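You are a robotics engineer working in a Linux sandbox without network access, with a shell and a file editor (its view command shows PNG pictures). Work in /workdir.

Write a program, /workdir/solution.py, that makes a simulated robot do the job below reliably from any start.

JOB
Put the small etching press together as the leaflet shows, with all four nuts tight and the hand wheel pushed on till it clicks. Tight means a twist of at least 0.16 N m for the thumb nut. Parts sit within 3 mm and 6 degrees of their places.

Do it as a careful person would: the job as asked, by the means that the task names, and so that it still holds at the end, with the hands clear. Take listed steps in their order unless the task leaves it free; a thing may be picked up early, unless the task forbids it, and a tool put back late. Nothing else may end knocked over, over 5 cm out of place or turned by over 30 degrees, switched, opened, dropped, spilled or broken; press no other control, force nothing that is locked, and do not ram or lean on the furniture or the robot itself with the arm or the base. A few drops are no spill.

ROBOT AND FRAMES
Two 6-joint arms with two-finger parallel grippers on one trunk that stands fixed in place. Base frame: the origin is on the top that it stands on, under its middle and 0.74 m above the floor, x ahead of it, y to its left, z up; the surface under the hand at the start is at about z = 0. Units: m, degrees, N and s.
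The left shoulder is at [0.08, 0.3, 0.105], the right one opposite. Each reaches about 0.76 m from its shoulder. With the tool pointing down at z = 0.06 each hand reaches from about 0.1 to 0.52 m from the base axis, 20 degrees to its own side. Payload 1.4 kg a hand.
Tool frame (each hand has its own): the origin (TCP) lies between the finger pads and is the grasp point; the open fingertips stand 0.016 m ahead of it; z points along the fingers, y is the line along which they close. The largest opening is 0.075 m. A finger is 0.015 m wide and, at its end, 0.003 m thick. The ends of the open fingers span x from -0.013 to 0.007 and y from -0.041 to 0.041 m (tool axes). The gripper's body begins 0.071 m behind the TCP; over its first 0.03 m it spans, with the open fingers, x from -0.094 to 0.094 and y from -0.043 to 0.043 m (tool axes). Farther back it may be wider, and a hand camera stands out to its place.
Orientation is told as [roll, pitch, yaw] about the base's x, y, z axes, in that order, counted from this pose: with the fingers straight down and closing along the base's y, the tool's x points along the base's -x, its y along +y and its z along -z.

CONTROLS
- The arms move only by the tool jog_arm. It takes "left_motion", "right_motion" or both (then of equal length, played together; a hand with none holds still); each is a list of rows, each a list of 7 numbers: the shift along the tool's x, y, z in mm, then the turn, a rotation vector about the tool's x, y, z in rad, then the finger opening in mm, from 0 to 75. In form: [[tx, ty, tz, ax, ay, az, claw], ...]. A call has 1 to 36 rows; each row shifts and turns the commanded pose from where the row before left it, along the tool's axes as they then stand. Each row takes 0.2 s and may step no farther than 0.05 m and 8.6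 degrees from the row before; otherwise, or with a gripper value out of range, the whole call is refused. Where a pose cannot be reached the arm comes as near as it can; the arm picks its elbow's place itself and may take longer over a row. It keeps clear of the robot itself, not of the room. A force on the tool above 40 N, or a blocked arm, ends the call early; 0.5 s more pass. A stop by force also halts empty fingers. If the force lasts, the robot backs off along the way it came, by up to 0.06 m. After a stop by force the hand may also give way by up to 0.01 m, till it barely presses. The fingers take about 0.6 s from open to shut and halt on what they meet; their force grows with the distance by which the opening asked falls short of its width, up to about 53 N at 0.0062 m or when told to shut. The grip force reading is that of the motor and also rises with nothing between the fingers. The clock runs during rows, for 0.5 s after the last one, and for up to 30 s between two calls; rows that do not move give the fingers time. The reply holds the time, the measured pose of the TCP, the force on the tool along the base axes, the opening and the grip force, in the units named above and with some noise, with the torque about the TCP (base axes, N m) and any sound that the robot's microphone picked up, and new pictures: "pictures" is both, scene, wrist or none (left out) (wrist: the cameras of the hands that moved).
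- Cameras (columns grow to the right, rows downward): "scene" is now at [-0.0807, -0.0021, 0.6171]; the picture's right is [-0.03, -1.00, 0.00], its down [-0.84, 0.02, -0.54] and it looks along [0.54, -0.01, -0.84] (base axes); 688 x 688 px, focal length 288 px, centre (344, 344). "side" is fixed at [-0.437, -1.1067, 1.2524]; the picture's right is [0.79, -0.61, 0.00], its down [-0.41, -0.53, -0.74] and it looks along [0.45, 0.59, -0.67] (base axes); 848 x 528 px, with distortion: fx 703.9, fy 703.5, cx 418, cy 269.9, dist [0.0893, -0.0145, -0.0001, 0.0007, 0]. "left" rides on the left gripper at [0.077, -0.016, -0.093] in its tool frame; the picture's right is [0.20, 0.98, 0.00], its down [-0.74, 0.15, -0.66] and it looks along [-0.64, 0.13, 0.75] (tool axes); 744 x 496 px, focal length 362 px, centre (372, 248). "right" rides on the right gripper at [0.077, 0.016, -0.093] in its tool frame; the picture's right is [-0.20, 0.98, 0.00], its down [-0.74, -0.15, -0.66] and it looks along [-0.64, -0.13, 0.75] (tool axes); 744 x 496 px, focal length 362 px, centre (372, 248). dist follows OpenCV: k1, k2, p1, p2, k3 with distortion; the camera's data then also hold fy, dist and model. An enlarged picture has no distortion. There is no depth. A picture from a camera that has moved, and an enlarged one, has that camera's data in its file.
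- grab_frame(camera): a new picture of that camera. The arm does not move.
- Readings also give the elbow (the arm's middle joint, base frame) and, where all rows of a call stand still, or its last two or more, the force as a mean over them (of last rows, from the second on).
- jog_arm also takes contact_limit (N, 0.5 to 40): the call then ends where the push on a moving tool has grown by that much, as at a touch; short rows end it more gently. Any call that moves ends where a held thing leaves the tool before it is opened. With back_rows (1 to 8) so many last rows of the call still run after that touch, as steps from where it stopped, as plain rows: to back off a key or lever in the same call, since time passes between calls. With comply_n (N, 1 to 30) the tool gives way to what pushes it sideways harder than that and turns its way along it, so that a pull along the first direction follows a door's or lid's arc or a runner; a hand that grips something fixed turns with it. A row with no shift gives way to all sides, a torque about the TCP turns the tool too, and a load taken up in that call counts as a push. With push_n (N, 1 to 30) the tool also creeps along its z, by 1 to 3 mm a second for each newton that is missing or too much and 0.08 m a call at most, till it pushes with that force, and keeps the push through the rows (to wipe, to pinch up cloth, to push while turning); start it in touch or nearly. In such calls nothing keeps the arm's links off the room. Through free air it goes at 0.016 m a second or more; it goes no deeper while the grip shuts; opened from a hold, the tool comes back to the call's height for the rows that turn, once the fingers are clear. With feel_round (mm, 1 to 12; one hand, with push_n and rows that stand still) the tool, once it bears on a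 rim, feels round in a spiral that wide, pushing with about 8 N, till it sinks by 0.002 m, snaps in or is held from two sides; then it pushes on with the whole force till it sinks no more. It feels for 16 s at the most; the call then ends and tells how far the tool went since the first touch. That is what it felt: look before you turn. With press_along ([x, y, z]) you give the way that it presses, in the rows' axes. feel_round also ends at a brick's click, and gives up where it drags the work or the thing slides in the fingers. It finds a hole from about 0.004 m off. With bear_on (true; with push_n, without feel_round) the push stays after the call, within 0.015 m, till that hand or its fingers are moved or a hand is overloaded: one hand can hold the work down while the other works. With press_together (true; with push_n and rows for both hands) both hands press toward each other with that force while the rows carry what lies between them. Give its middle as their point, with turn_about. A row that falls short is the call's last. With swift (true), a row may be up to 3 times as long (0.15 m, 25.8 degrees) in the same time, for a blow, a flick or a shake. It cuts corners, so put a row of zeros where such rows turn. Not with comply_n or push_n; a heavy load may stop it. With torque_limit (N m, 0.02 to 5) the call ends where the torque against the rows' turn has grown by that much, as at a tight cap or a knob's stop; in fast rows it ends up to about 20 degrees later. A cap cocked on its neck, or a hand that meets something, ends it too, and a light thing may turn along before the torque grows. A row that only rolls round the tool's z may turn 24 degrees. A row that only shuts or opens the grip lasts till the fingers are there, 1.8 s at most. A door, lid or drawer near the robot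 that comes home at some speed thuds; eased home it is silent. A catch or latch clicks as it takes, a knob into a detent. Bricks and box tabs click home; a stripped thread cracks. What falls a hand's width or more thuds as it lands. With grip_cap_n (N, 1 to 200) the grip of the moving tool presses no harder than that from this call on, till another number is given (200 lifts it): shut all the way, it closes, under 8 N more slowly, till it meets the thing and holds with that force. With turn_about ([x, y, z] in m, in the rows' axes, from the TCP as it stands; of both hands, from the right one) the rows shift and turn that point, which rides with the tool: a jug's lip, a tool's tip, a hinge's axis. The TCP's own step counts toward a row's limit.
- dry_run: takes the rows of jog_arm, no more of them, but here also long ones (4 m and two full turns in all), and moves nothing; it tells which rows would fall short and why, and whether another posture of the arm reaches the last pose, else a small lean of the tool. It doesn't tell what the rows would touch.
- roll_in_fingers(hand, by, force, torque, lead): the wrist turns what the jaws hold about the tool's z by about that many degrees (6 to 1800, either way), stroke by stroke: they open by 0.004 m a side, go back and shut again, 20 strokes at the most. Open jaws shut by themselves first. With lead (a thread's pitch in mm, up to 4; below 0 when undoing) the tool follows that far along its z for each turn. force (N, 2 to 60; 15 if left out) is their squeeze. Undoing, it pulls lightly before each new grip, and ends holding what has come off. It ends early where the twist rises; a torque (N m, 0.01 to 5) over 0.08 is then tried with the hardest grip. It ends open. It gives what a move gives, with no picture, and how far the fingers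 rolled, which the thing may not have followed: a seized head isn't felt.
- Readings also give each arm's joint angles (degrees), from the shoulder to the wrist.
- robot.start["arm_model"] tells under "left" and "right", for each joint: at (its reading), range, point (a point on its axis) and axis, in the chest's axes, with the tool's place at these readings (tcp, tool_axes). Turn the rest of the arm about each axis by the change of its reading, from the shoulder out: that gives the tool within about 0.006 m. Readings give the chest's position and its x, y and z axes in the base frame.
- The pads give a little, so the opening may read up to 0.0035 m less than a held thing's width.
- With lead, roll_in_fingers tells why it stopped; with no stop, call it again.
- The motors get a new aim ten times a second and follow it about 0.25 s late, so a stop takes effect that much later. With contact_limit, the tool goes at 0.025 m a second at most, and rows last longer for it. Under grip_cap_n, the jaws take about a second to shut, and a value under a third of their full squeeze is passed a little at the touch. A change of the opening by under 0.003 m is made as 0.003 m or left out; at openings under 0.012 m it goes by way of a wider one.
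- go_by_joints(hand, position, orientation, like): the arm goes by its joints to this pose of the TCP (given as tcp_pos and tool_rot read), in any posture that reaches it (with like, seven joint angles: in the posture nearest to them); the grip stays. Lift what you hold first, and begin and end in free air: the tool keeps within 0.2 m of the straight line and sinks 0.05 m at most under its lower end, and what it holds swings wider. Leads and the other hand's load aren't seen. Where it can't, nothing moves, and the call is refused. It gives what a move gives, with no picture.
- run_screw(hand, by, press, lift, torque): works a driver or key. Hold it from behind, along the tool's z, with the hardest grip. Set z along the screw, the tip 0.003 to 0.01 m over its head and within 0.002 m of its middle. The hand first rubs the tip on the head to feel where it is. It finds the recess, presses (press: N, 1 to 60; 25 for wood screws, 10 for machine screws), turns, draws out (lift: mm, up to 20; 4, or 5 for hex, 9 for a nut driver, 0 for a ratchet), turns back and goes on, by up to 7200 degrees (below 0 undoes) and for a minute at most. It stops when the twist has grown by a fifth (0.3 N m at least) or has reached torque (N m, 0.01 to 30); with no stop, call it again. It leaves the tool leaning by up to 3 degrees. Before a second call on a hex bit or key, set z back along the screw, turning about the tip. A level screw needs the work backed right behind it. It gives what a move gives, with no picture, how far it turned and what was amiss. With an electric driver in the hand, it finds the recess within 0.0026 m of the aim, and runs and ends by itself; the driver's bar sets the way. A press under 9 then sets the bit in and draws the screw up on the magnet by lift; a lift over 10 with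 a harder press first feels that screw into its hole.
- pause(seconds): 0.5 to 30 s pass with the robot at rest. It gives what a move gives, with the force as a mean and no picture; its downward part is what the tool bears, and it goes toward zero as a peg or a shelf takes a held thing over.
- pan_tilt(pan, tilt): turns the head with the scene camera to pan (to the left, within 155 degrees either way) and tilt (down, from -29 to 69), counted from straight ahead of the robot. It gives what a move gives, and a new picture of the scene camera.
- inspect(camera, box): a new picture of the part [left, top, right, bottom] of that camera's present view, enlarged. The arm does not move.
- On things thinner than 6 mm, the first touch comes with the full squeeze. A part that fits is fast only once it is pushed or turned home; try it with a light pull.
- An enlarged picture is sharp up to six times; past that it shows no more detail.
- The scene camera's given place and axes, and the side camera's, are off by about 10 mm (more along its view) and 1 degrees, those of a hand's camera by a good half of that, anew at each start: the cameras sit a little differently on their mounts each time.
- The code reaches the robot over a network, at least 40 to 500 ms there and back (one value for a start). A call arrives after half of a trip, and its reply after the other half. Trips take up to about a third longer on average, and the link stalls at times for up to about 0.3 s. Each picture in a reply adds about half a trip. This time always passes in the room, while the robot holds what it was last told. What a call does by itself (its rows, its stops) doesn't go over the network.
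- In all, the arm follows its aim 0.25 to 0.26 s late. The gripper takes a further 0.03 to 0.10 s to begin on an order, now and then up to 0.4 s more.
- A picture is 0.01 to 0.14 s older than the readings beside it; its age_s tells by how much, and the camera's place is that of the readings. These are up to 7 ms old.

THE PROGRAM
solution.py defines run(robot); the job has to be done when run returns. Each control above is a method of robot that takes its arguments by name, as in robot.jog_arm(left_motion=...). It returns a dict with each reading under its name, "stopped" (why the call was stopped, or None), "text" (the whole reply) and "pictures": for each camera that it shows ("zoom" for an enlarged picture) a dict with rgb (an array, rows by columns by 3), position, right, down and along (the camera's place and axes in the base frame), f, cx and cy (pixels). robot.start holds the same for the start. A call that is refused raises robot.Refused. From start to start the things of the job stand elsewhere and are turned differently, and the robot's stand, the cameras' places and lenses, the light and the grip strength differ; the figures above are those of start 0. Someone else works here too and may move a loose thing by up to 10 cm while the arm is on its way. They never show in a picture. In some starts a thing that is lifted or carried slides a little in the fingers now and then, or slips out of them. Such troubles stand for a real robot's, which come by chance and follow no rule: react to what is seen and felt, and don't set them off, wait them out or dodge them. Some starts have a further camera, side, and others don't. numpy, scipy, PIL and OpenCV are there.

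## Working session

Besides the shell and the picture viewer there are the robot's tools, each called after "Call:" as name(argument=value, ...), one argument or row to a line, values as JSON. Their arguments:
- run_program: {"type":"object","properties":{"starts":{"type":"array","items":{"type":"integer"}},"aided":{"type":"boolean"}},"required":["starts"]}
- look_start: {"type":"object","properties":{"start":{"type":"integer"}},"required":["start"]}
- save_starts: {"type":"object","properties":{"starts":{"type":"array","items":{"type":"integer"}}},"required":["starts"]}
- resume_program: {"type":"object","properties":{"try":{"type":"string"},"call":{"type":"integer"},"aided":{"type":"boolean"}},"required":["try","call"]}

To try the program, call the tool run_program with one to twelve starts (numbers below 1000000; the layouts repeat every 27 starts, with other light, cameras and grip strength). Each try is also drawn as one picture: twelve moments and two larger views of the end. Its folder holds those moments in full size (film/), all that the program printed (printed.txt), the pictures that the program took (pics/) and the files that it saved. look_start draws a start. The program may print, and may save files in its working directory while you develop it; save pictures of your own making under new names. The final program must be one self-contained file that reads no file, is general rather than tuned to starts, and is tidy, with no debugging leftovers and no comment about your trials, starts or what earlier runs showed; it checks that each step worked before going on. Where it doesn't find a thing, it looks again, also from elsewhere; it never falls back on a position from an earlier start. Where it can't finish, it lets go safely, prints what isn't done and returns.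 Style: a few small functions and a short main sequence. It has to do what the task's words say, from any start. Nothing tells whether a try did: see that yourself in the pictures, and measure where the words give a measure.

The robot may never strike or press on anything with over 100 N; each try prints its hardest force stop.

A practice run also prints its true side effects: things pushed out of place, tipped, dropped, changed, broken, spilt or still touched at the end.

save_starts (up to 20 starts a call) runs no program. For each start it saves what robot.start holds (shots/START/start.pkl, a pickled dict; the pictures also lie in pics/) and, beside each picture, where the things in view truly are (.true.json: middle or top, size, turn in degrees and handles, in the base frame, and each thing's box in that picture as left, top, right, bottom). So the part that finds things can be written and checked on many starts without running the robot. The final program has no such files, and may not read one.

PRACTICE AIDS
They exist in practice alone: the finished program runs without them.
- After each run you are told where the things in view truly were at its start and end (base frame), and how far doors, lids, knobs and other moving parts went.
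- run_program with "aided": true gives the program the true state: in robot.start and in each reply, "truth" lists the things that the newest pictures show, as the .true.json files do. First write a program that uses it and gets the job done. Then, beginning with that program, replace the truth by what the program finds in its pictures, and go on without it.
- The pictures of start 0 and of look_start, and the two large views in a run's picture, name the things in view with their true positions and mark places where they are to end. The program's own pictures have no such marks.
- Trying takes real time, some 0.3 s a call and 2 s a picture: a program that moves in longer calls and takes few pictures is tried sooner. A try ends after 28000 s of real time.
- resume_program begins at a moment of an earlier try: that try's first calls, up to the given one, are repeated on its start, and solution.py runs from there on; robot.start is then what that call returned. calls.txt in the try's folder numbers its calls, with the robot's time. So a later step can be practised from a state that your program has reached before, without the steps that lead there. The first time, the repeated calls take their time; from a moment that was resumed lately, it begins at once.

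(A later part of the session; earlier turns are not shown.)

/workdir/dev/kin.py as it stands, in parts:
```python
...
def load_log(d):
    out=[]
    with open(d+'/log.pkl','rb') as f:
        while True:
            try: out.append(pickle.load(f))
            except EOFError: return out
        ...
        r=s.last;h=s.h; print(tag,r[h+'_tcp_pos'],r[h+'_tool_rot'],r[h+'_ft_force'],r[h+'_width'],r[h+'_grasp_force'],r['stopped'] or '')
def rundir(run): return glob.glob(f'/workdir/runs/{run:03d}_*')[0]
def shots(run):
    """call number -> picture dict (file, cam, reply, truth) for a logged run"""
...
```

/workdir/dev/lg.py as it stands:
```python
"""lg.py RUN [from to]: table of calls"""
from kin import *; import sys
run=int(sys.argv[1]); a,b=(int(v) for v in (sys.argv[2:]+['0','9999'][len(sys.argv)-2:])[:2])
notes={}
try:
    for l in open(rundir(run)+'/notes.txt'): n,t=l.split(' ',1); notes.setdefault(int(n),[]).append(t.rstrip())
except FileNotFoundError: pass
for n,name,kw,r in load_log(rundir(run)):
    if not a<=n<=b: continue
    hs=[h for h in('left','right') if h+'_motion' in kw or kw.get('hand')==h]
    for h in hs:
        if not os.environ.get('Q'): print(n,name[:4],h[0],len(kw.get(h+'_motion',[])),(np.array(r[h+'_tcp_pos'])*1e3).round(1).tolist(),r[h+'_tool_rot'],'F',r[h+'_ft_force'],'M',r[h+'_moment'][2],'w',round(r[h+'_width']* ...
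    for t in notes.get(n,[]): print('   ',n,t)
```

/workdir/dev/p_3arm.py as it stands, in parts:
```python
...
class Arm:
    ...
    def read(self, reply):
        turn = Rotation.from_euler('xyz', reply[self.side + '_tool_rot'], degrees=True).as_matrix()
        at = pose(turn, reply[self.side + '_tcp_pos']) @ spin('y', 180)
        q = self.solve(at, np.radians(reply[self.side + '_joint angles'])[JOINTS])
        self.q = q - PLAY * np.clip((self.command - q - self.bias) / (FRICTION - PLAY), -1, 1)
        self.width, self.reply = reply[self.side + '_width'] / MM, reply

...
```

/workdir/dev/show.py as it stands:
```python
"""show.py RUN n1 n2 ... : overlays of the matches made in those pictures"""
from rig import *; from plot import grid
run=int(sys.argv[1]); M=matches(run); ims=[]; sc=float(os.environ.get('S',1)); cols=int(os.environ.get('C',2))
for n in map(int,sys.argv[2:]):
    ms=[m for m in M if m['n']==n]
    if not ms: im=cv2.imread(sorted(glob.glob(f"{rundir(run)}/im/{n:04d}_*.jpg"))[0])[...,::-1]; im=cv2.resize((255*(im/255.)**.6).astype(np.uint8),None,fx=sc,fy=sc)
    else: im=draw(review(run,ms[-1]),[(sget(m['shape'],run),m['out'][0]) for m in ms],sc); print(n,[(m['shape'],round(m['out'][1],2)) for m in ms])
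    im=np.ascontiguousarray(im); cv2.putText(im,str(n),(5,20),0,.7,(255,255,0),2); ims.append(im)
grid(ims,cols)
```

Call:
run_program(
  starts=[0,1,2,4,5,6],
  aided=true,
)

```text
start 0: the program ran to its end; ended at 2404 s after 1040 calls; force stops 0; side effects: none; picture: runs/026_start0/film.png
truly, at the start (base frame, m): press frame middle [0.338, 0.038, 0.05], turned -142.0 degrees; lower roller middle [0.325, 0.25, 0.019], turned -93.0 degrees; bed plate middle [0.449, 0.314, 0.016], turned -93.0 degrees; felt pad middle [0.295, -0.19, 0.015], turned -90.0 degrees; top roller middle [0.32, 0.325, 0.019], turned -93.0 degrees; bearing bar middle [0.375, -0.17, 0.016], turned -90.0 degrees; bearing bar middle [0.44, -0.17, 0.016], turned -90.0 degrees; thumb nut middle [0.475, -0.396, 0.007], turned -137.0 degrees; thumb nut middle [0.355, -0.453, 0.007], turned 162.0 degrees; thumb nut middle [0.466, -0.269, 0.012], turned -141.0 degrees; thumb nut middle [0.4, -0.367, 0.009], turned 139.0 degrees; hand wheel middle [0.259, -0.312, 0.02], turned -92.0 degrees; roller tray middle [0.374, 0.318, 0.007], turned -93.0 degrees; fittings tray middle [0.365, -0.23, 0.008], turned -90.0 degrees; yellow t-shirt middle [0.603, -0.371, 0.032], its own corners (two of the hem, then the upper outer ends) [[0.524, -0.375, 0.001], [0.596, -0.367, 0.001], [0.652, -0.469, 0.001], [0.548, -0.294, 0.001]], the middle of its top edge [0.687, -0.393, 0.005], 21% lying open; fern print tea towel middle [0.614, 0.472, 0.029], its own corners [[0.506, 0.504, 0.001], [0.582, 0.408, 0.001], [0.649, 0.411, 0.001], [0.599, 0.562, 0.001]], 22% lying open
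truly, at the end (base frame, m): press frame middle [0.207, -0.021, 0.05], turned 178.0 degrees; lower roller middle [0.206, -0.022, 0.025], turned 178.0 degrees; bed plate middle [0.201, -0.022, 0.042], turned 178.0 degrees; felt pad middle [0.203, -0.022, 0.047], turned 179.0 degrees; top roller middle [0.207, -0.012, 0.062], turned 178.0 degrees; bearing bar middle [0.208, 0.019, 0.078], turned 179.0 degrees; bearing bar middle [0.205, -0.061, 0.078], turned 178.0 degrees; thumb nut middle [0.234, 0.019, 0.095], turned -57.0 degrees; thumb nut middle [0.182, 0.021, 0.095], turned -139.0 degrees; thumb nut middle [0.231, -0.063, 0.095], turned 177.0 degrees; thumb nut middle [0.179, -0.061, 0.095], turned -164.0 degrees; hand wheel middle [0.209, 0.045, 0.062], turned -1.0 degrees; roller tray middle [0.374, 0.318, 0.007], turned -93.0 degrees; gift tray middle [0.325, -0.37, -0.185], turned -90.0 degrees
== woke: call 11 clock 19.7
== frame: call 59 clock 108.2
== p0: call 100 clock 182.4
the left arm was stopped (stopped in row 7 (left hand): the held thing left the tool; the commanded pose is now the measured one); looking again
== p1: call 157 clock 282.5
== p2: call 212 clock 385.9
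== p3: call 254 clock 466.7
== p4: call 315 clock 581.7
== p5: call 350 clock 644.9
== p6: call 473 clock 967.5
== p7: call 596 clock 1299.7
== p8: call 719 clock 1624.7
== p9: call 837 clock 1972.6
the hand wheel is not in the fingers; looking again
the hand wheel is not in the fingers; looking again
the hand wheel is not where it was; looking again
== p10: call 1032 clock 2387.6

start 1: the program ran to its end; ended at 1981 s after 894 calls; force stops 0; side effects: none; picture: runs/026_start1/film.png
truly, at the start (base frame, m): press frame middle [0.375, 0.021, 0.05], turned -160.0 degrees; lower roller middle [0.327, 0.2, 0.019], turned -87.0 degrees; bed plate middle [0.444, 0.276, 0.016], turned -87.0 degrees; felt pad middle [0.295, -0.24, 0.015], turned -90.0 degrees; top roller middle [0.314, 0.275, 0.019], turned -87.0 degrees; bearing bar middle [0.375, -0.22, 0.016], turned -90.0 degrees; bearing bar middle [0.44, -0.22, 0.016], turned -90.0 degrees; thumb nut middle [0.319, -0.504, 0.007], turned 127.0 degrees; thumb nut middle [0.367, -0.446, 0.007], turned -96.0 degrees; thumb nut middle [0.394, -0.352, 0.012], turned 70.0 degrees; thumb nut middle [0.411, -0.307, 0.012], turned -94.0 degrees; hand wheel middle [0.303, -0.384, 0.02], turned -105.0 degrees; roller tray middle [0.369, 0.272, 0.007], turned -87.0 degrees; fittings tray middle [0.365, -0.28, 0.008], turned -90.0 degrees; yellow t-shirt middle [0.603, -0.421, 0.032], its own corners (two of the hem, then the upper outer ends) [[0.524, -0.425, 0.001], [0.596, -0.417, 0.001], [0.652, -0.519, 0.001], [0.548, -0.344, 0.001]], the middle of its top edge [0.687, -0.443, 0.005], 21% lying open; fern print tea towel middle [0.614, 0.422, 0.029], its own corners [[0.506, 0.454, 0.001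], [0.582, 0.358, 0.001], [0.649, 0.361, 0.001], [0.599, 0.512, 0.001]], 22% lying open
truly, at the end (base frame, m): press frame middle [0.173, -0.034, 0.05], turned -179.0 degrees; lower roller middle [0.173, -0.033, 0.025], turned -179.0 degrees; bed plate middle [0.172, -0.035, 0.042], turned 1.0 degrees; felt pad middle [0.173, -0.035, 0.047], turned -179.0 degrees; top roller middle [0.173, -0.025, 0.062], turned -179.0 degrees; bearing bar middle [0.172, 0.008, 0.078], turned -179.0 degrees; bearing bar middle [0.174, -0.074, 0.078], turned -179.0 degrees; thumb nut middle [0.198, 0.008, 0.095], turned -58.0 degrees; thumb nut middle [0.146, 0.007, 0.095], turned 56.0 degrees; thumb nut middle [0.2, -0.074, 0.095], turned 75.0 degrees; thumb nut middle [0.148, -0.075, 0.095], turned -27.0 degrees; hand wheel middle [0.172, 0.032, 0.062], turned -179.0 degrees; roller tray middle [0.369, 0.272, 0.007], turned -87.0 degrees; fittings tray middle [0.365, -0.28, 0.008], turned -90.0 degrees
== woke: call 11 clock 18.1
== frame: call 53 clock 91.7
== p0: call 91 clock 154.1
== p1: call 125 clock 208.0
== p2: call 161 clock 273.5
== p3: call 220 clock 374.4
== p4: call 259 clock 444.6
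== p5: call 290 clock 493.0
== p6: call 417 clock 796.1
== p7: call 545 clock 1117.9
== p8: call 669 clock 1440.2
== p9: call 794 clock 1777.9
== p10: call 886 clock 1966.5

start 2: the program ran to its end; ended at 2551 s after 1351 calls; force stops 0; side effects: none; picture: runs/026_start2/film.png
truly, at the start (base frame, m): press frame middle [0.415, -0.025, 0.05], turned -117.0 degrees; lower roller middle [0.327, 0.176, 0.019], turned -87.0 degrees; bed plate middle [0.443, 0.253, 0.016], turned -87.0 degrees; felt pad middle [0.295, -0.24, 0.015], turned -90.0 degrees; top roller middle [0.313, 0.251, 0.019], turned -87.0 degrees; bearing bar middle [0.375, -0.22, 0.016], turned -90.0 degrees; bearing bar middle [0.44, -0.22, 0.016], turned -90.0 degrees; thumb nut middle [0.407, -0.43, 0.007], turned -1.0 degrees; thumb nut middle [0.347, -0.445, 0.007], turned -149.0 degrees; thumb nut middle [0.379, -0.302, 0.012], turned -19.0 degrees; thumb nut middle [0.46, -0.47, 0.007], turned -155.0 degrees; hand wheel middle [0.186, -0.281, 0.015], turned 138.0 degrees; roller tray middle [0.368, 0.249, 0.007], turned -87.0 degrees; fittings tray middle [0.365, -0.28, 0.008], turned -90.0 degrees; yellow t-shirt middle [0.603, -0.421, 0.032], its own corners (two of the hem, then the upper outer ends) [[0.524, -0.425, 0.001], [0.596, -0.417, 0.001], [0.652, -0.519, 0.001], [0.548, -0.344, 0.001]], the middle of its top edge [0.687, -0.443, 0.005], 21% lying open; fern print tea towel middle [0.614, 0.422, 0.029], its own corners [[0.506, 0.454, 0.001], [0.582, 0.358, 0.001], [0.649, 0.361, 0.001], [0.599, 0.512, 0.001]], 22% lying open
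truly, at the end (base frame, m): press frame middle [0.226, -0.019, 0.05], turned 180.0 degrees; lower roller middle [0.225, -0.018, 0.025], turned 180.0 degrees; bed plate middle [0.229, -0.019, 0.042], turned 0.0 degrees; felt pad middle [0.243, -0.025, 0.047], turned 178.0 degrees; top roller middle [0.225, -0.009, 0.063], turned 180.0 degrees; bearing bar middle [0.225, 0.022, 0.078], turned -180.0 degrees; bearing bar middle [0.225, -0.059, 0.078], turned 179.0 degrees; thumb nut middle [0.252, 0.022, 0.095], turned 137.0 degrees; thumb nut middle [0.2, 0.022, 0.095], turned -44.0 degrees; thumb nut middle [0.251, -0.06, 0.095], turned 31.0 degrees; thumb nut middle [0.199, -0.06, 0.095], turned -94.0 degrees; hand wheel middle [0.4, -0.03, 0.015], turned -120.0 degrees; fittings tray middle [0.365, -0.283, 0.008], turned -89.0 degrees; roller tray middle [0.368, 0.249, 0.007], turned -87.0 degrees
== woke: call 11 clock 17.9
the frame could not be brought within reach
the frame could not be brought within reach
the frame could not be brought within reach
== frame: call 393 clock 513.0
the lower roller is not where it was; looking again
== p0: call 448 clock 601.6
== p1: call 478 clock 647.8
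== p2: call 528 clock 732.1
== p3: call 565 clock 798.1
== p4: call 631 clock 908.2
== p5: call 670 clock 969.4
== p6: call 806 clock 1297.9
== p7: call 946 clock 1635.7
== p8: call 1069 clock 1953.8
== p9: call 1199 clock 2280.3
the right arm was stopped (out of reach); looking again
the hand wheel is not in the fingers; looking again
the hand wheel is not in the fingers; looking again
the hand wheel is not in the fingers; looking again
GAVE UP the hand wheel could not be mounted

start 4: the program ran to its end; ended at 2482 s after 1223 calls; force stops 1, the hardest at 40 N; side effects: none; picture: runs/026_start4/film.png
truly, at the start (base frame, m): press frame middle [0.353, -0.067, 0.05], turned 136.0 degrees; lower roller middle [0.323, 0.137, 0.019], turned -89.0 degrees; bed plate middle [0.442, 0.209, 0.016], turned -89.0 degrees; felt pad middle [0.295, -0.29, 0.015], turned -90.0 degrees; top roller middle [0.312, 0.212, 0.019], turned -89.0 degrees; bearing bar middle [0.375, -0.27, 0.016], turned -90.0 degrees; bearing bar middle [0.44, -0.27, 0.016], turned -90.0 degrees; thumb nut middle [0.315, -0.446, 0.013], turned 15.0 degrees; thumb nut middle [0.328, -0.494, 0.007], turned 146.0 degrees; thumb nut middle [0.372, -0.551, 0.007], turned 41.0 degrees; thumb nut middle [0.355, -0.4, 0.012], turned -112.0 degrees; hand wheel middle [0.208, -0.394, 0.015], turned 135.0 degrees; roller tray middle [0.367, 0.208, 0.007], turned -89.0 degrees; fern print tea towel middle [0.614, 0.372, 0.029], its own corners [[0.506, 0.404, 0.001], [0.582, 0.308, 0.001], [0.649, 0.311, 0.001], [0.599, 0.462, 0.001]], 22% lying open; fittings tray middle [0.365, -0.33, 0.008], turned -90.0 degrees; press leaflet middle [0.618, -0.082, 0.133], turned -89.0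 degrees
truly, at the end (base frame, m): press frame middle [0.201, -0.011, 0.05], turned -179.0 degrees; lower roller middle [0.2, -0.01, 0.025], turned -179.0 degrees; bed plate middle [0.2, -0.012, 0.042], turned 1.0 degrees; felt pad middle [0.202, -0.012, 0.047], turned -179.0 degrees; top roller middle [0.201, -0.002, 0.062], turned -178.0 degrees; bearing bar middle [0.2, 0.029, 0.078], turned 1.0 degrees; bearing bar middle [0.202, -0.052, 0.078], turned -179.0 degrees; thumb nut middle [0.175, -0.052, 0.095], turned -25.0 degrees; thumb nut middle [0.174, 0.03, 0.095], turned -90.0 degrees; thumb nut middle [0.227, -0.052, 0.095], turned 119.0 degrees; thumb nut middle [0.226, 0.03, 0.095], turned -126.0 degrees; hand wheel middle [0.199, 0.055, 0.062], turned 2.0 degrees; fittings tray middle [0.365, -0.33, 0.008], turned -90.0 degrees
== woke: call 11 clock 19.9
the right arm was stopped (stopped in row 1 (right hand): the force on the tool passed its limit at 40 N (the readings are from after the stop); the commanded pose is now the measured one)
the frame could not be brought within reach
the frame could not be brought within reach
== frame: call 298 clock 426.1
== p0: call 334 clock 486.6
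== p1: call 366 clock 538.0
== p2: call 408 clock 613.8
== p3: call 447 clock 686.6
== p4: call 518 clock 808.1
== p5: call 557 clock 873.0
== p6: call 678 clock 1181.7
== p7: call 816 clock 1529.9
== p8: call 950 clock 1875.0
the thumb nut is not where it was; looking again
== p9: call 1087 clock 2220.5
== p10: call 1215 clock 2466.5

start 5: the program ran to its end; ended at 1811 s after 787 calls; force stops 0; side effects: none; picture: runs/026_start5/film.png
truly, at the start (base frame, m): press frame middle [0.355, -0.047, 0.05], turned -168.0 degrees; lower roller middle [0.323, 0.15, 0.019], turned -91.0 degrees; bed plate middle [0.445, 0.216, 0.016], turned -91.0 degrees; felt pad middle [0.299, -0.244, 0.015], turned -91.0 degrees; top roller middle [0.315, 0.225, 0.019], turned -91.0 degrees; bearing bar middle [0.38, -0.225, 0.016], turned -91.0 degrees; bearing bar middle [0.445, -0.226, 0.016], turned -91.0 degrees; thumb nut middle [0.294, -0.497, 0.007], turned 143.0 degrees; thumb nut middle [0.364, -0.367, 0.012], turned -105.0 degrees; thumb nut middle [0.398, -0.448, 0.007], turned -117.0 degrees; thumb nut middle [0.209, -0.411, 0.007], turned 141.0 degrees; hand wheel middle [0.179, -0.305, 0.015], turned -83.0 degrees; fittings tray middle [0.369, -0.285, 0.008], turned -91.0 degrees; roller tray middle [0.37, 0.218, 0.007], turned -91.0 degrees; yellow t-shirt middle [0.603, -0.421, 0.032], its own corners (two of the hem, then the upper outer ends) [[0.524, -0.425, 0.001], [0.596, -0.417, 0.001], [0.652, -0.519, 0.001], [0.548, -0.344, 0.001]], the middle of its top edge [0.687, -0.443, 0.005], 21% lying open; fern print tea towel middle [0.614, 0.422, 0.029], its own corners [[0.506, 0.454, 0.001], [0.582, 0.358, 0.001], [0.649, 0.361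, 0.001], [0.599, 0.512, 0.001]], 22% lying open
truly, at the end (base frame, m): press frame middle [0.19, -0.036, 0.05], turned -180.0 degrees; lower roller middle [0.19, -0.036, 0.025], turned -180.0 degrees; bed plate middle [0.189, -0.037, 0.042], turned -180.0 degrees; felt pad middle [0.191, -0.035, 0.047], turned -179.0 degrees; top roller middle [0.189, -0.026, 0.062], turned -180.0 degrees; bearing bar middle [0.189, 0.006, 0.078], turned -180.0 degrees; bearing bar middle [0.191, -0.076, 0.078], turned -180.0 degrees; thumb nut middle [0.216, 0.005, 0.095], turned -133.0 degrees; thumb nut middle [0.164, 0.005, 0.095], turned -28.0 degrees; thumb nut middle [0.216, -0.077, 0.095], turned 3.0 degrees; thumb nut middle [0.105, -0.049, 0.052], turned 21.0 degrees; hand wheel middle [0.179, -0.305, 0.015], turned -83.0 degrees; fittings tray middle [0.369, -0.285, 0.008], turned -91.0 degrees
== woke: call 11 clock 20.3
== frame: call 51 clock 102.1
== p0: call 96 clock 187.7
== p1: call 144 clock 282.5
== p2: call 190 clock 377.0
== p3: call 225 clock 450.6
== p4: call 262 clock 528.0
== p5: call 303 clock 605.3
== p6: call 439 clock 956.0
== p7: call 560 clock 1307.8
== p8: call 681 clock 1643.1
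the thumb nut is not on its stud; looking again
no thumb nut is to be seen; looking again
no thumb nut is to be seen; looking again
no thumb nut is to be seen; looking again
GAVE UP the thumb nut could not be mounted

start 6: the program ran to its end; ended at 1499 s after 1032 calls; force stops 0; side effects: ep felt is still touched; picture: runs/026_start6/film.png
truly, at the start (base frame, m): press frame middle [0.348, -0.015, 0.05], turned -84.0 degrees; lower roller middle [0.32, 0.19, 0.019], turned -90.0 degrees; bed plate middle [0.44, 0.26, 0.016], turned -90.0 degrees; felt pad middle [0.295, -0.24, 0.015], turned -90.0 degrees; top roller middle [0.31, 0.265, 0.019], turned -90.0 degrees; bearing bar middle [0.375, -0.22, 0.016], turned -90.0 degrees; bearing bar middle [0.44, -0.22, 0.016], turned -90.0 degrees; thumb nut middle [0.415, -0.433, 0.007], turned 61.0 degrees; thumb nut middle [0.215, -0.398, 0.007], turned -41.0 degrees; thumb nut middle [0.358, -0.468, 0.007], turned 157.0 degrees; thumb nut middle [0.265, -0.434, 0.007], turned 114.0 degrees; hand wheel middle [0.3, -0.36, 0.02], turned -90.0 degrees; roller tray middle [0.365, 0.26, 0.007], turned -90.0 degrees; fittings tray middle [0.365, -0.28, 0.008], turned -90.0 degrees; yellow t-shirt middle [0.603, -0.421, 0.032], its own corners (two of the hem, then the upper outer ends) [[0.524, -0.425, 0.001], [0.596, -0.417, 0.001], [0.652, -0.519, 0.001], [0.548, -0.344, 0.001]], the middle of its top edge [0.687, -0.443, 0.005], 21% lying open; fern print tea towel middle [0.614, 0.422, 0.029], its own corners [[0.506, 0.454, 0.001], [0.582, 0.358, 0.001], [0.649, 0.361, 0.001], [0.599, 0.512, 0.001]], 22% lying open
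truly, at the end (base frame, m): press frame middle [0.204, -0.054, 0.05], turned 178.0 degrees; lower roller middle [0.204, -0.054, 0.025], turned 178.0 degrees; bed plate middle [0.202, -0.054, 0.042], turned -2.0 degrees; felt pad middle [0.098, -0.509, 0.134], turned 95.0 degrees; top roller middle [0.311, 0.265, 0.019], turned -90.0 degrees; bearing bar middle [0.375, -0.22, 0.016], turned -90.0 degrees; bearing bar middle [0.44, -0.22, 0.016], turned -90.0 degrees; thumb nut middle [0.415, -0.433, 0.007], turned 61.0 degrees; thumb nut middle [0.215, -0.398, 0.007], turned -41.0 degrees; thumb nut middle [0.358, -0.468, 0.007], turned 157.0 degrees; thumb nut middle [0.265, -0.434, 0.007], turned 114.0 degrees; hand wheel middle [0.3, -0.36, 0.02], turned -90.0 degrees; fittings tray middle [0.365, -0.28, 0.008], turned -90.0 degrees; roller tray middle [0.365, 0.26, 0.007], turned -90.0 degrees
== woke: call 11 clock 17.9
the frame could not be brought within reach
the frame could not be brought within reach
the frame could not be brought within reach
== frame: call 397 clock 529.9
== p0: call 431 clock 585.5
== p1: call 488 clock 674.2
the felt does not go in; looking again
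the felt does not go in; looking again
the felt does not go in; looking again
the felt does not go in; looking again
GAVE UP the felt could not be mounted
```

```bash
cd /workdir/dev; python3 - <<'E'
s=open('kin.py').read()
s=s.replace("def rundir(run): return glob.glob(f'/workdir/runs/{run:03d}_*')[0]","""def rundir(run):
    a,_,b=str(run).partition('.'); return glob.glob(f'/workdir/runs/{int(a):03d}_start{b or "*"}')[0]""")
open('kin.py','w').write(s)
for f in('lg.py','show.py'):
    s=open(f).read().replace("run=int(sys.argv[1])","run=sys.argv[1]"); open(f,'w').write(s)
E
cat > tt.py <<'E'
"""tt.py RUN name[,name] [a b]: truth changes"""
from kin import *; import sys
a,b=(int(v) for v in (sys.argv[3:]+['0','9999'][len(sys.argv)-3:])[:2]); last={}
for n,name,kw,r in load_log(rundir(sys.argv[1])):
    if not a<=n<=b or not r.get('pictures'): continue
    cur={}
    for t in r.get('truth') or []:
        if any(k in t['name'] for k in sys.argv[2].split(',')) and 'yaw' in t: cur.setdefault(t['name'][-7:],[]).append((*[round(v*1e3) for v in t['centre']],round(t['yaw']),t['tilt']))
    ch={k:v for k,v in cur.items() if last.get(k)!=v}; last.update(cur)
    if ch: print(n,ch)
E
python3 tt.py 26.6 frame 0 400; python3 lg.py 26.6 11 85 | grep -v follow | cut -c1-150
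```

```text
0 {'s frame': [(348, -15, 50, -84, 0)]}
50 {'s frame': [(207, -60, 50, 178, 0)]}
106 {'s frame': [(205, -56, 50, 179, 0)]}
187 {'s frame': [(205, -55, 50, 179, 0)]}
221 {'s frame': [(204, -55, 50, 178, 0)]}
285 {'s frame': [(204, -54, 50, 178, 0)]}
    11 TRUTH [('press frame', [0.348, -0.015, 0.05], -84.0, 0), ('lower roller', [0.32, 0.19, 0.019], -90.0, 90), ('bed plate', [0.44, 0.26, 0.016], -
12 jog_ l 1 [80.9, 559.8, 152.4] [0.6, -0.4, 85.9] F [0.7, 7.7, 4.0] M -0.03 w 45.0 0   
13 jog_ l 34 [337.0, 59.5, 141.8] [-1.5, -0.3, 6.2] F [-9.0, 7.8, -6.8] M -0.07 w 45.0 0   
14 jog_ l 3 [341.6, 67.9, 136.6] [0.1, 0.0, 6.3] F [-0.9, -0.4, 1.7] M 0.08 w 45.0 0   
    15 match frame 0.93 moved [-3.2 -3.8 4.0 | -1.7 1.0 1.4]
16 jog_ l 9 [334.6, 64.4, 70.6] [-1.0, 2.0, 7.3] F [2.3, -2.5, 3.4] M -0.09 w 45.0 0   
    17 match frame 0.90 moved [1.4 -1.3 0.0 | -0.0 -0.0 -0.1]
18 jog_ l 6 [337.5, 61.9, 37.0] [-1.9, 1.2, 7.3] F [0.8, -1.0, 3.9] M -0.03 w 45.0 0   
19 jog_ l 1 [337.7, 62.7, 36.6] [-1.7, 1.0, 7.3] F [-0.7, -0.6, 6.0] M -0.1 w 9.9 52   
20 jog_ l 1 [335.6, 60.8, 37.2] [-2.4, 0.2, 6.8] F [12.0, -4.2, 8.8] M -0.07 w 9.9 52   
21 jog_ l 1 [332.2, 60.7, 36.5] [-1.8, -4.0, 6.6] F [14.6, 0.4, 8.5] M 0.1 w 9.9 52   
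22 jog_ l 1 [326.4, 59.3, 35.9] [-1.7, -6.3, 7.1] F [16.9, 3.6, 6.2] M 0.53 w 9.9 52   
23 jog_ l 2 [310.2, 54.9, 34.2] [-1.4, -6.2, 8.7] F [20.6, 5.0, 8.6] M 0.99 w 9.9 53   
24 jog_ l 2 [286.1, 49.0, 31.4] [-1.5, -3.2, 7.7] F [22.1, 2.4, -2.1] M 1.43 w 11.2 51   
25 jog_ l 1 [253.8, 43.7, 29.1] [-1.8, 0.0, 7.1] F [21.4, -1.7, -2.1] M 1.83 w 13.3 52   
26 jog_ l 1 [233.6, 41.8, 30.0] [-2.3, 2.8, 6.4] F [19.5, -2.2, -4.6] M 2.14 w 14.8 52   
27 jog_ l 1 [216.4, 40.5, 36.6] [-3.1, 3.6, 4.5] F [17.4, -3.7, -9.3] M 2.28 w 15.6 52   
28 jog_ l 1 [202.0, 42.7, 38.3] [-2.5, 3.3, 3.0] F [17.4, -6.4, -10.1] M 2.1 w 14.8 52   
29 jog_ l 1 [191.3, 45.4, 39.5] [-1.6, 2.5, 2.7] F [16.4, -5.0, -9.1] M 1.76 w 13.5 51   
30 jog_ l 1 [192.2, 49.6, 39.6] [-1.1, 1.8, -1.6] F [5.6, 0.4, -11.5] M 1.8 w 13.0 52   
31 jog_ l 2 [207.2, 55.0, 43.5] [-0.2, 2.4, -11.4] F [2.5, 5.2, -12.1] M 1.79 w 13.0 52   
32 jog_ l 1 [222.2, 53.0, 39.2] [-0.5, 2.6, -18.1] F [2.0, 8.3, -9.4] M 1.72 w 12.0 52   
33 jog_ l 1 [235.1, 45.4, 37.2] [-1.6, 1.6, -26.7] F [3.0, 7.7, -9.8] M 1.56 w 11.4 52   
34 jog_ l 1 [243.6, 38.3, 36.5] [-2.0, 1.1, -32.9] F [2.7, 9.9, -10.1] M 1.42 w 10.9 52   
35 jog_ l 1 [253.4, 28.2, 35.8] [-2.5, 0.0, -39.9] F [1.9, 7.0, -9.8] M 1.33 w 10.4 52   
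36 jog_ l 1 [263.0, 15.5, 35.8] [-2.7, -1.0, -47.6] F [1.1, 7.8, -11.3] M 1.34 w 10.1 52   
37 jog_ l 1 [267.5, 7.8, 36.5] [-2.9, -1.7, -54.7] F [0.0, 7.7, -12.4] M 1.35 w 10.4 53   
38 jog_ l 1 [271.2, -0.6, 36.4] [-3.0, -1.4, -62.3] F [-1.1, 5.8, -13.1] M 1.25 w 10.4 52   
39 jog_ l 1 [275.7, -8.0, 37.0] [-3.1, -1.7, -70.2] F [-2.3, 5.7, -12.7] M 1.22 w 10.4 52   
40 jog_ l 1 [279.0, -15.9, 37.7] [-2.8, -1.9, -76.1] F [-1.4, 5.6, -13.5] M 1.25 w 10.4 52   
41 jog_ l 2 [281.5, -27.2, 38.4] [-2.5, -2.3, -84.4] F [-1.9, 5.4, -10.8] M 1.29 w 10.4 52   
42 jog_ l 1 [282.0, -34.5, 38.6] [-2.2, -1.9, -91.0] F [-3.2, 5.6, -9.8] M 1.37 w 10.4 52   
43 jog_ l 1 [281.1, -36.5, 39.0] [-2.1, -2.0, -93.0] F [5.2, -4.8, -4.9] M 1.26 w 10.1 52   
44 jog_ l 1 [280.5, -36.8, 39.1] [-0.4, -1.9, -93.2] F [16.1, -16.0, 1.9] M 1.15 w 10.4 52   
45 jog_ l 1 [279.4, -37.0, 38.5] [0.4, -2.1, -93.0] F [16.8, -16.8, 1.0] M 0.92 w 10.7 52   
46 jog_ l 2 [282.7, -38.0, 37.5] [0.8, -2.6, -91.7] F [1.1, -0.7, 1.1] M 0.28 w 10.4 52   
47 jog_ l 2 [283.2, -37.8, 37.4] [0.7, -2.7, -91.5] F [0.6, 0.8, -0.1] M 0.13 w 10.4 52   
48 jog_ l 1 [283.5, -37.6, 37.6] [0.7, -2.7, -91.4] F [-0.8, 1.4, -1.1] M 0.01 w 40.3 0   
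49 jog_ l 7 [288.3, -38.1, 132.8] [1.1, -5.0, -91.2] F [1.3, -2.4, -2.3] M 0.09 w 40.3 0   
    50 match frame 0.94 moved [-0.8 -26.1 2.7 | -0.9 0.2 0.1]
51 go_b l 0 [288.0, -37.7, 133.5] [1.0, -5.0, -91.2] F [0.2, 0.4, -3.5] M 0.08 w 40.3 0   
52 jog_ l 36 [98.8, 559.9, 153.2] [-2.8, -0.5, 83.0] F [1.3, 8.5, 4.4] M -0.08 w 40.3 0   
53 jog_ l 3 [89.8, 560.0, 153.9] [-2.8, -0.7, 85.7] F [1.8, 7.7, 3.4] M -0.09 w 40.3 0   
54 jog_ r 1 [80.9, -557.6, 150.7] [0.9, -0.2, -84.8] F [0.4, -3.9, 0.4] M 0.02 w 45.0 0   
55 jog_ r 36 [182.2, -75.0, 141.6] [-0.4, -0.5, 75.3] F [4.6, 5.2, 3.7] M -0.07 w 45.0 0   
56 jog_ r 8 [130.2, -53.8, 139.1] [-0.2, -0.1, 89.0] F [2.8, 6.5, 1.9] M -0.09 w 45.0 0   
57 jog_ r 3 [129.3, -52.1, 138.9] [-0.2, -0.4, 88.7] F [2.8, 3.5, 1.4] M 0.04 w 45.0 0   
    58 match frame 0.90 moved [-16.7 16.8 0.2 | 3.6 1.3 -0.4]
59 jog_ r 9 [113.0, -42.8, 73.9] [2.2, -3.2, 88.3] F [1.3, -0.1, 3.7] M 0.1 w 45.0 0   
    60 match frame 0.95 moved [-1.0 0.8 -0.3 | 0.3 0.1 0.0]
61 jog_ r 7 [114.6, -43.3, 32.0] [1.0, -3.4, 88.5] F [1.1, 0.0, 3.2] M 0.03 w 45.0 0   
62 jog_ r 1 [113.2, -42.7, 31.6] [1.3, -3.6, 88.5] F [0.3, 0.2, 6.0] M 0.04 w 9.9 51   
63 jog_ r 1 [114.6, -42.4, 30.8] [1.3, -0.8, 88.6] F [-2.4, -10.0, 2.2] M 0.0 w 9.9 51   
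64 jog_ r 1 [113.9, -40.6, 30.4] [1.1, 2.1, 88.7] F [0.2, -14.9, 1.7] M -0.28 w 9.9 52   
65 jog_ r 1 [114.0, -39.5, 30.7] [0.9, 1.9, 88.8] F [3.0, -18.1, -0.8] M -0.64 w 9.9 52   
66 jog_ r 2 [114.4, -42.5, 31.1] [1.0, 2.5, 88.4] F [-0.8, 2.9, 1.3] M -0.12 w 9.9 52   
67 jog_ r 2 [114.0, -43.4, 30.9] [1.1, 2.7, 88.3] F [0.0, -0.8, 0.5] M -0.07 w 9.9 52   
68 jog_ r 1 [113.9, -43.5, 30.9] [1.2, 2.7, 88.3] F [-0.1, -1.1, -0.2] M -0.01 w 39.8 0   
69 jog_ r 8 [116.1, -46.6, 138.9] [1.8, -3.8, 88.5] F [-0.6, 0.2, -4.8] M -0.08 w 39.8 0   
    70 match frame 0.91 moved [-0.2 1.4 0.1 | -0.3 -0.0 0.0]
71 jog_ r 1 [115.9, -47.5, 139.4] [1.8, -3.6, 88.5] F [-1.1, 0.5, -4.3] M -0.07 w 45.0 0   
72 go_b r 0 [115.9, -47.3, 139.4] [1.8, -3.7, 88.5] F [-0.9, 1.4, -2.6] M -0.05 w 45.0 0   
73 jog_ r 4 [115.2, -45.3, 140.8] [1.1, -3.1, 88.3] F [0.6, -6.7, -4.3] M 0.11 w 45.0 0   
74 jog_ r 3 [114.8, -48.5, 137.9] [1.0, -2.7, 88.2] F [3.1, 7.4, 3.3] M 0.08 w 45.0 0   
    75 match frame 0.91 moved [0.4 2.3 0.2 | 0.2 -0.2 0.1]
76 jog_ r 9 [112.4, -47.2, 72.6] [1.7, -2.7, 88.4] F [0.1, 0.3, 3.9] M -0.06 w 45.0 0   
    77 match frame 0.92 moved [-1.3 0.7 -0.3 | 0.2 0.2 0.1]
78 jog_ r 6 [111.8, -44.1, 33.3] [1.9, -3.5, 88.5] F [-0.3, -0.6, 3.1] M -0.12 w 45.0 0   
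79 jog_ r 1 [112.7, -44.1, 32.4] [1.7, -3.5, 88.7] F [-0.9, -1.5, 4.8] M -0.11 w 9.9 52   
80 jog_ r 1 [112.7, -43.7, 32.1] [1.8, -2.7, 88.7] F [-1.7, -10.4, 3.5] M 0.0 w 9.9 52   
81 jog_ r 1 [112.8, -42.8, 31.6] [1.3, 0.5, 88.7] F [0.5, -12.1, 2.5] M -0.2 w 9.9 52   
82 jog_ r 1 [113.3, -41.6, 31.6] [1.1, 2.6, 88.8] F [3.4, -18.2, 0.1] M -0.51 w 9.9 52   
83 jog_ r 1 [113.5, -40.4, 31.6] [0.8, 2.4, 88.9] F [6.2, -18.4, -0.4] M -0.79 w 9.9 52   
84 jog_ r 4 [113.2, -44.2, 32.0] [1.0, 3.2, 88.6] F [-0.4, -1.8, -0.5] M -0.16 w 9.9 52   
85 jog_ r 2 [112.8, -45.0, 32.3] [1.1, 3.4, 88.5] F [-0.3, -0.9, 0.7] M -0.08 w 9.9 52   
```

```bash
cd /workdir; ls; ls dev; wc -l dev/p_*.py dev/rig.py; ls runs | tail -20
```

```text
dev
pics
runs
shots
solution.py
start0
__pycache__
a1.py
bfit.py
build.py
c1.py
f1.pkl
f1.py
f2.pkl
f2.py
f3.py
f4.py
fm.py
k1.py
k2.py
k3.py
kin.py
lay.py
lay2.py
lg.py
mot.py
p_1geo.py
p_2vis.py
p_3arm.py
p_5job.py
p_6part.py
p_7nut.py
p_8wheel.py
p_9main.py
pfit.py
plot.py
press.py
rig.py
s1.py
s2.py
show.py
t1.py
tt.py
v1.py
vis.py
w1.py
w2.py
w3.py
w4.py
  207 dev/p_1geo.py
  119 dev/p_2vis.py
  266 dev/p_3arm.py
  114 dev/p_5job.py
  153 dev/p_6part.py
   49 dev/p_7nut.py
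   62 dev/p_8wheel.py
   55 dev/p_9main.py
  101 dev/rig.py
 1126 total
013_start1
013_start5
014_start3
015_start3
016_start3
017_start3
018_start3
019_start3
020_start3
021_start3
022_start3
023_start3
024_start3
025_start3
026_start0
026_start1
026_start2
026_start4
026_start5
026_start6
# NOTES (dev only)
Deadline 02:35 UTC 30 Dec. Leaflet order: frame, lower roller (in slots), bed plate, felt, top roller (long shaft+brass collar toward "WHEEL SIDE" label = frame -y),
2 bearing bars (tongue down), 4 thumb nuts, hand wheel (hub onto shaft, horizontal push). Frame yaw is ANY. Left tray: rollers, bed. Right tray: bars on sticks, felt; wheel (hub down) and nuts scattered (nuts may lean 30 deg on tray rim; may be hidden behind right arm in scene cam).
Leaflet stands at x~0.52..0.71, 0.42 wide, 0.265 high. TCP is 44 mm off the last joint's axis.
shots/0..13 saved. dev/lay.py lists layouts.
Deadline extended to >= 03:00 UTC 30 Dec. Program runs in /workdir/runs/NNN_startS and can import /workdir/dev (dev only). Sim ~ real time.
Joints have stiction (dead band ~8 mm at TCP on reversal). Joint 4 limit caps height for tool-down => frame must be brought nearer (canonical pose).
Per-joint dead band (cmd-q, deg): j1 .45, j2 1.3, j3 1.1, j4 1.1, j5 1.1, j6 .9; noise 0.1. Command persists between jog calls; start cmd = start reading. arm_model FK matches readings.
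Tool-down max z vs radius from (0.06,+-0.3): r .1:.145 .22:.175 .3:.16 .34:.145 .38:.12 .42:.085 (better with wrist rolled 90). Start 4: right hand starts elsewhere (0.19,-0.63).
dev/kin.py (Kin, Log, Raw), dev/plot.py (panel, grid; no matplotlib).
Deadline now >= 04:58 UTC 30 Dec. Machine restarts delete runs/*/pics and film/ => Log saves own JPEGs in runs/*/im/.
Wrist cam: fingers enter from picture bottom, tips near (283,225)/(510,187) right cam at 75 mm; camera is a ~25mm cube on a stalk. Pole base near (0.04,0).
```

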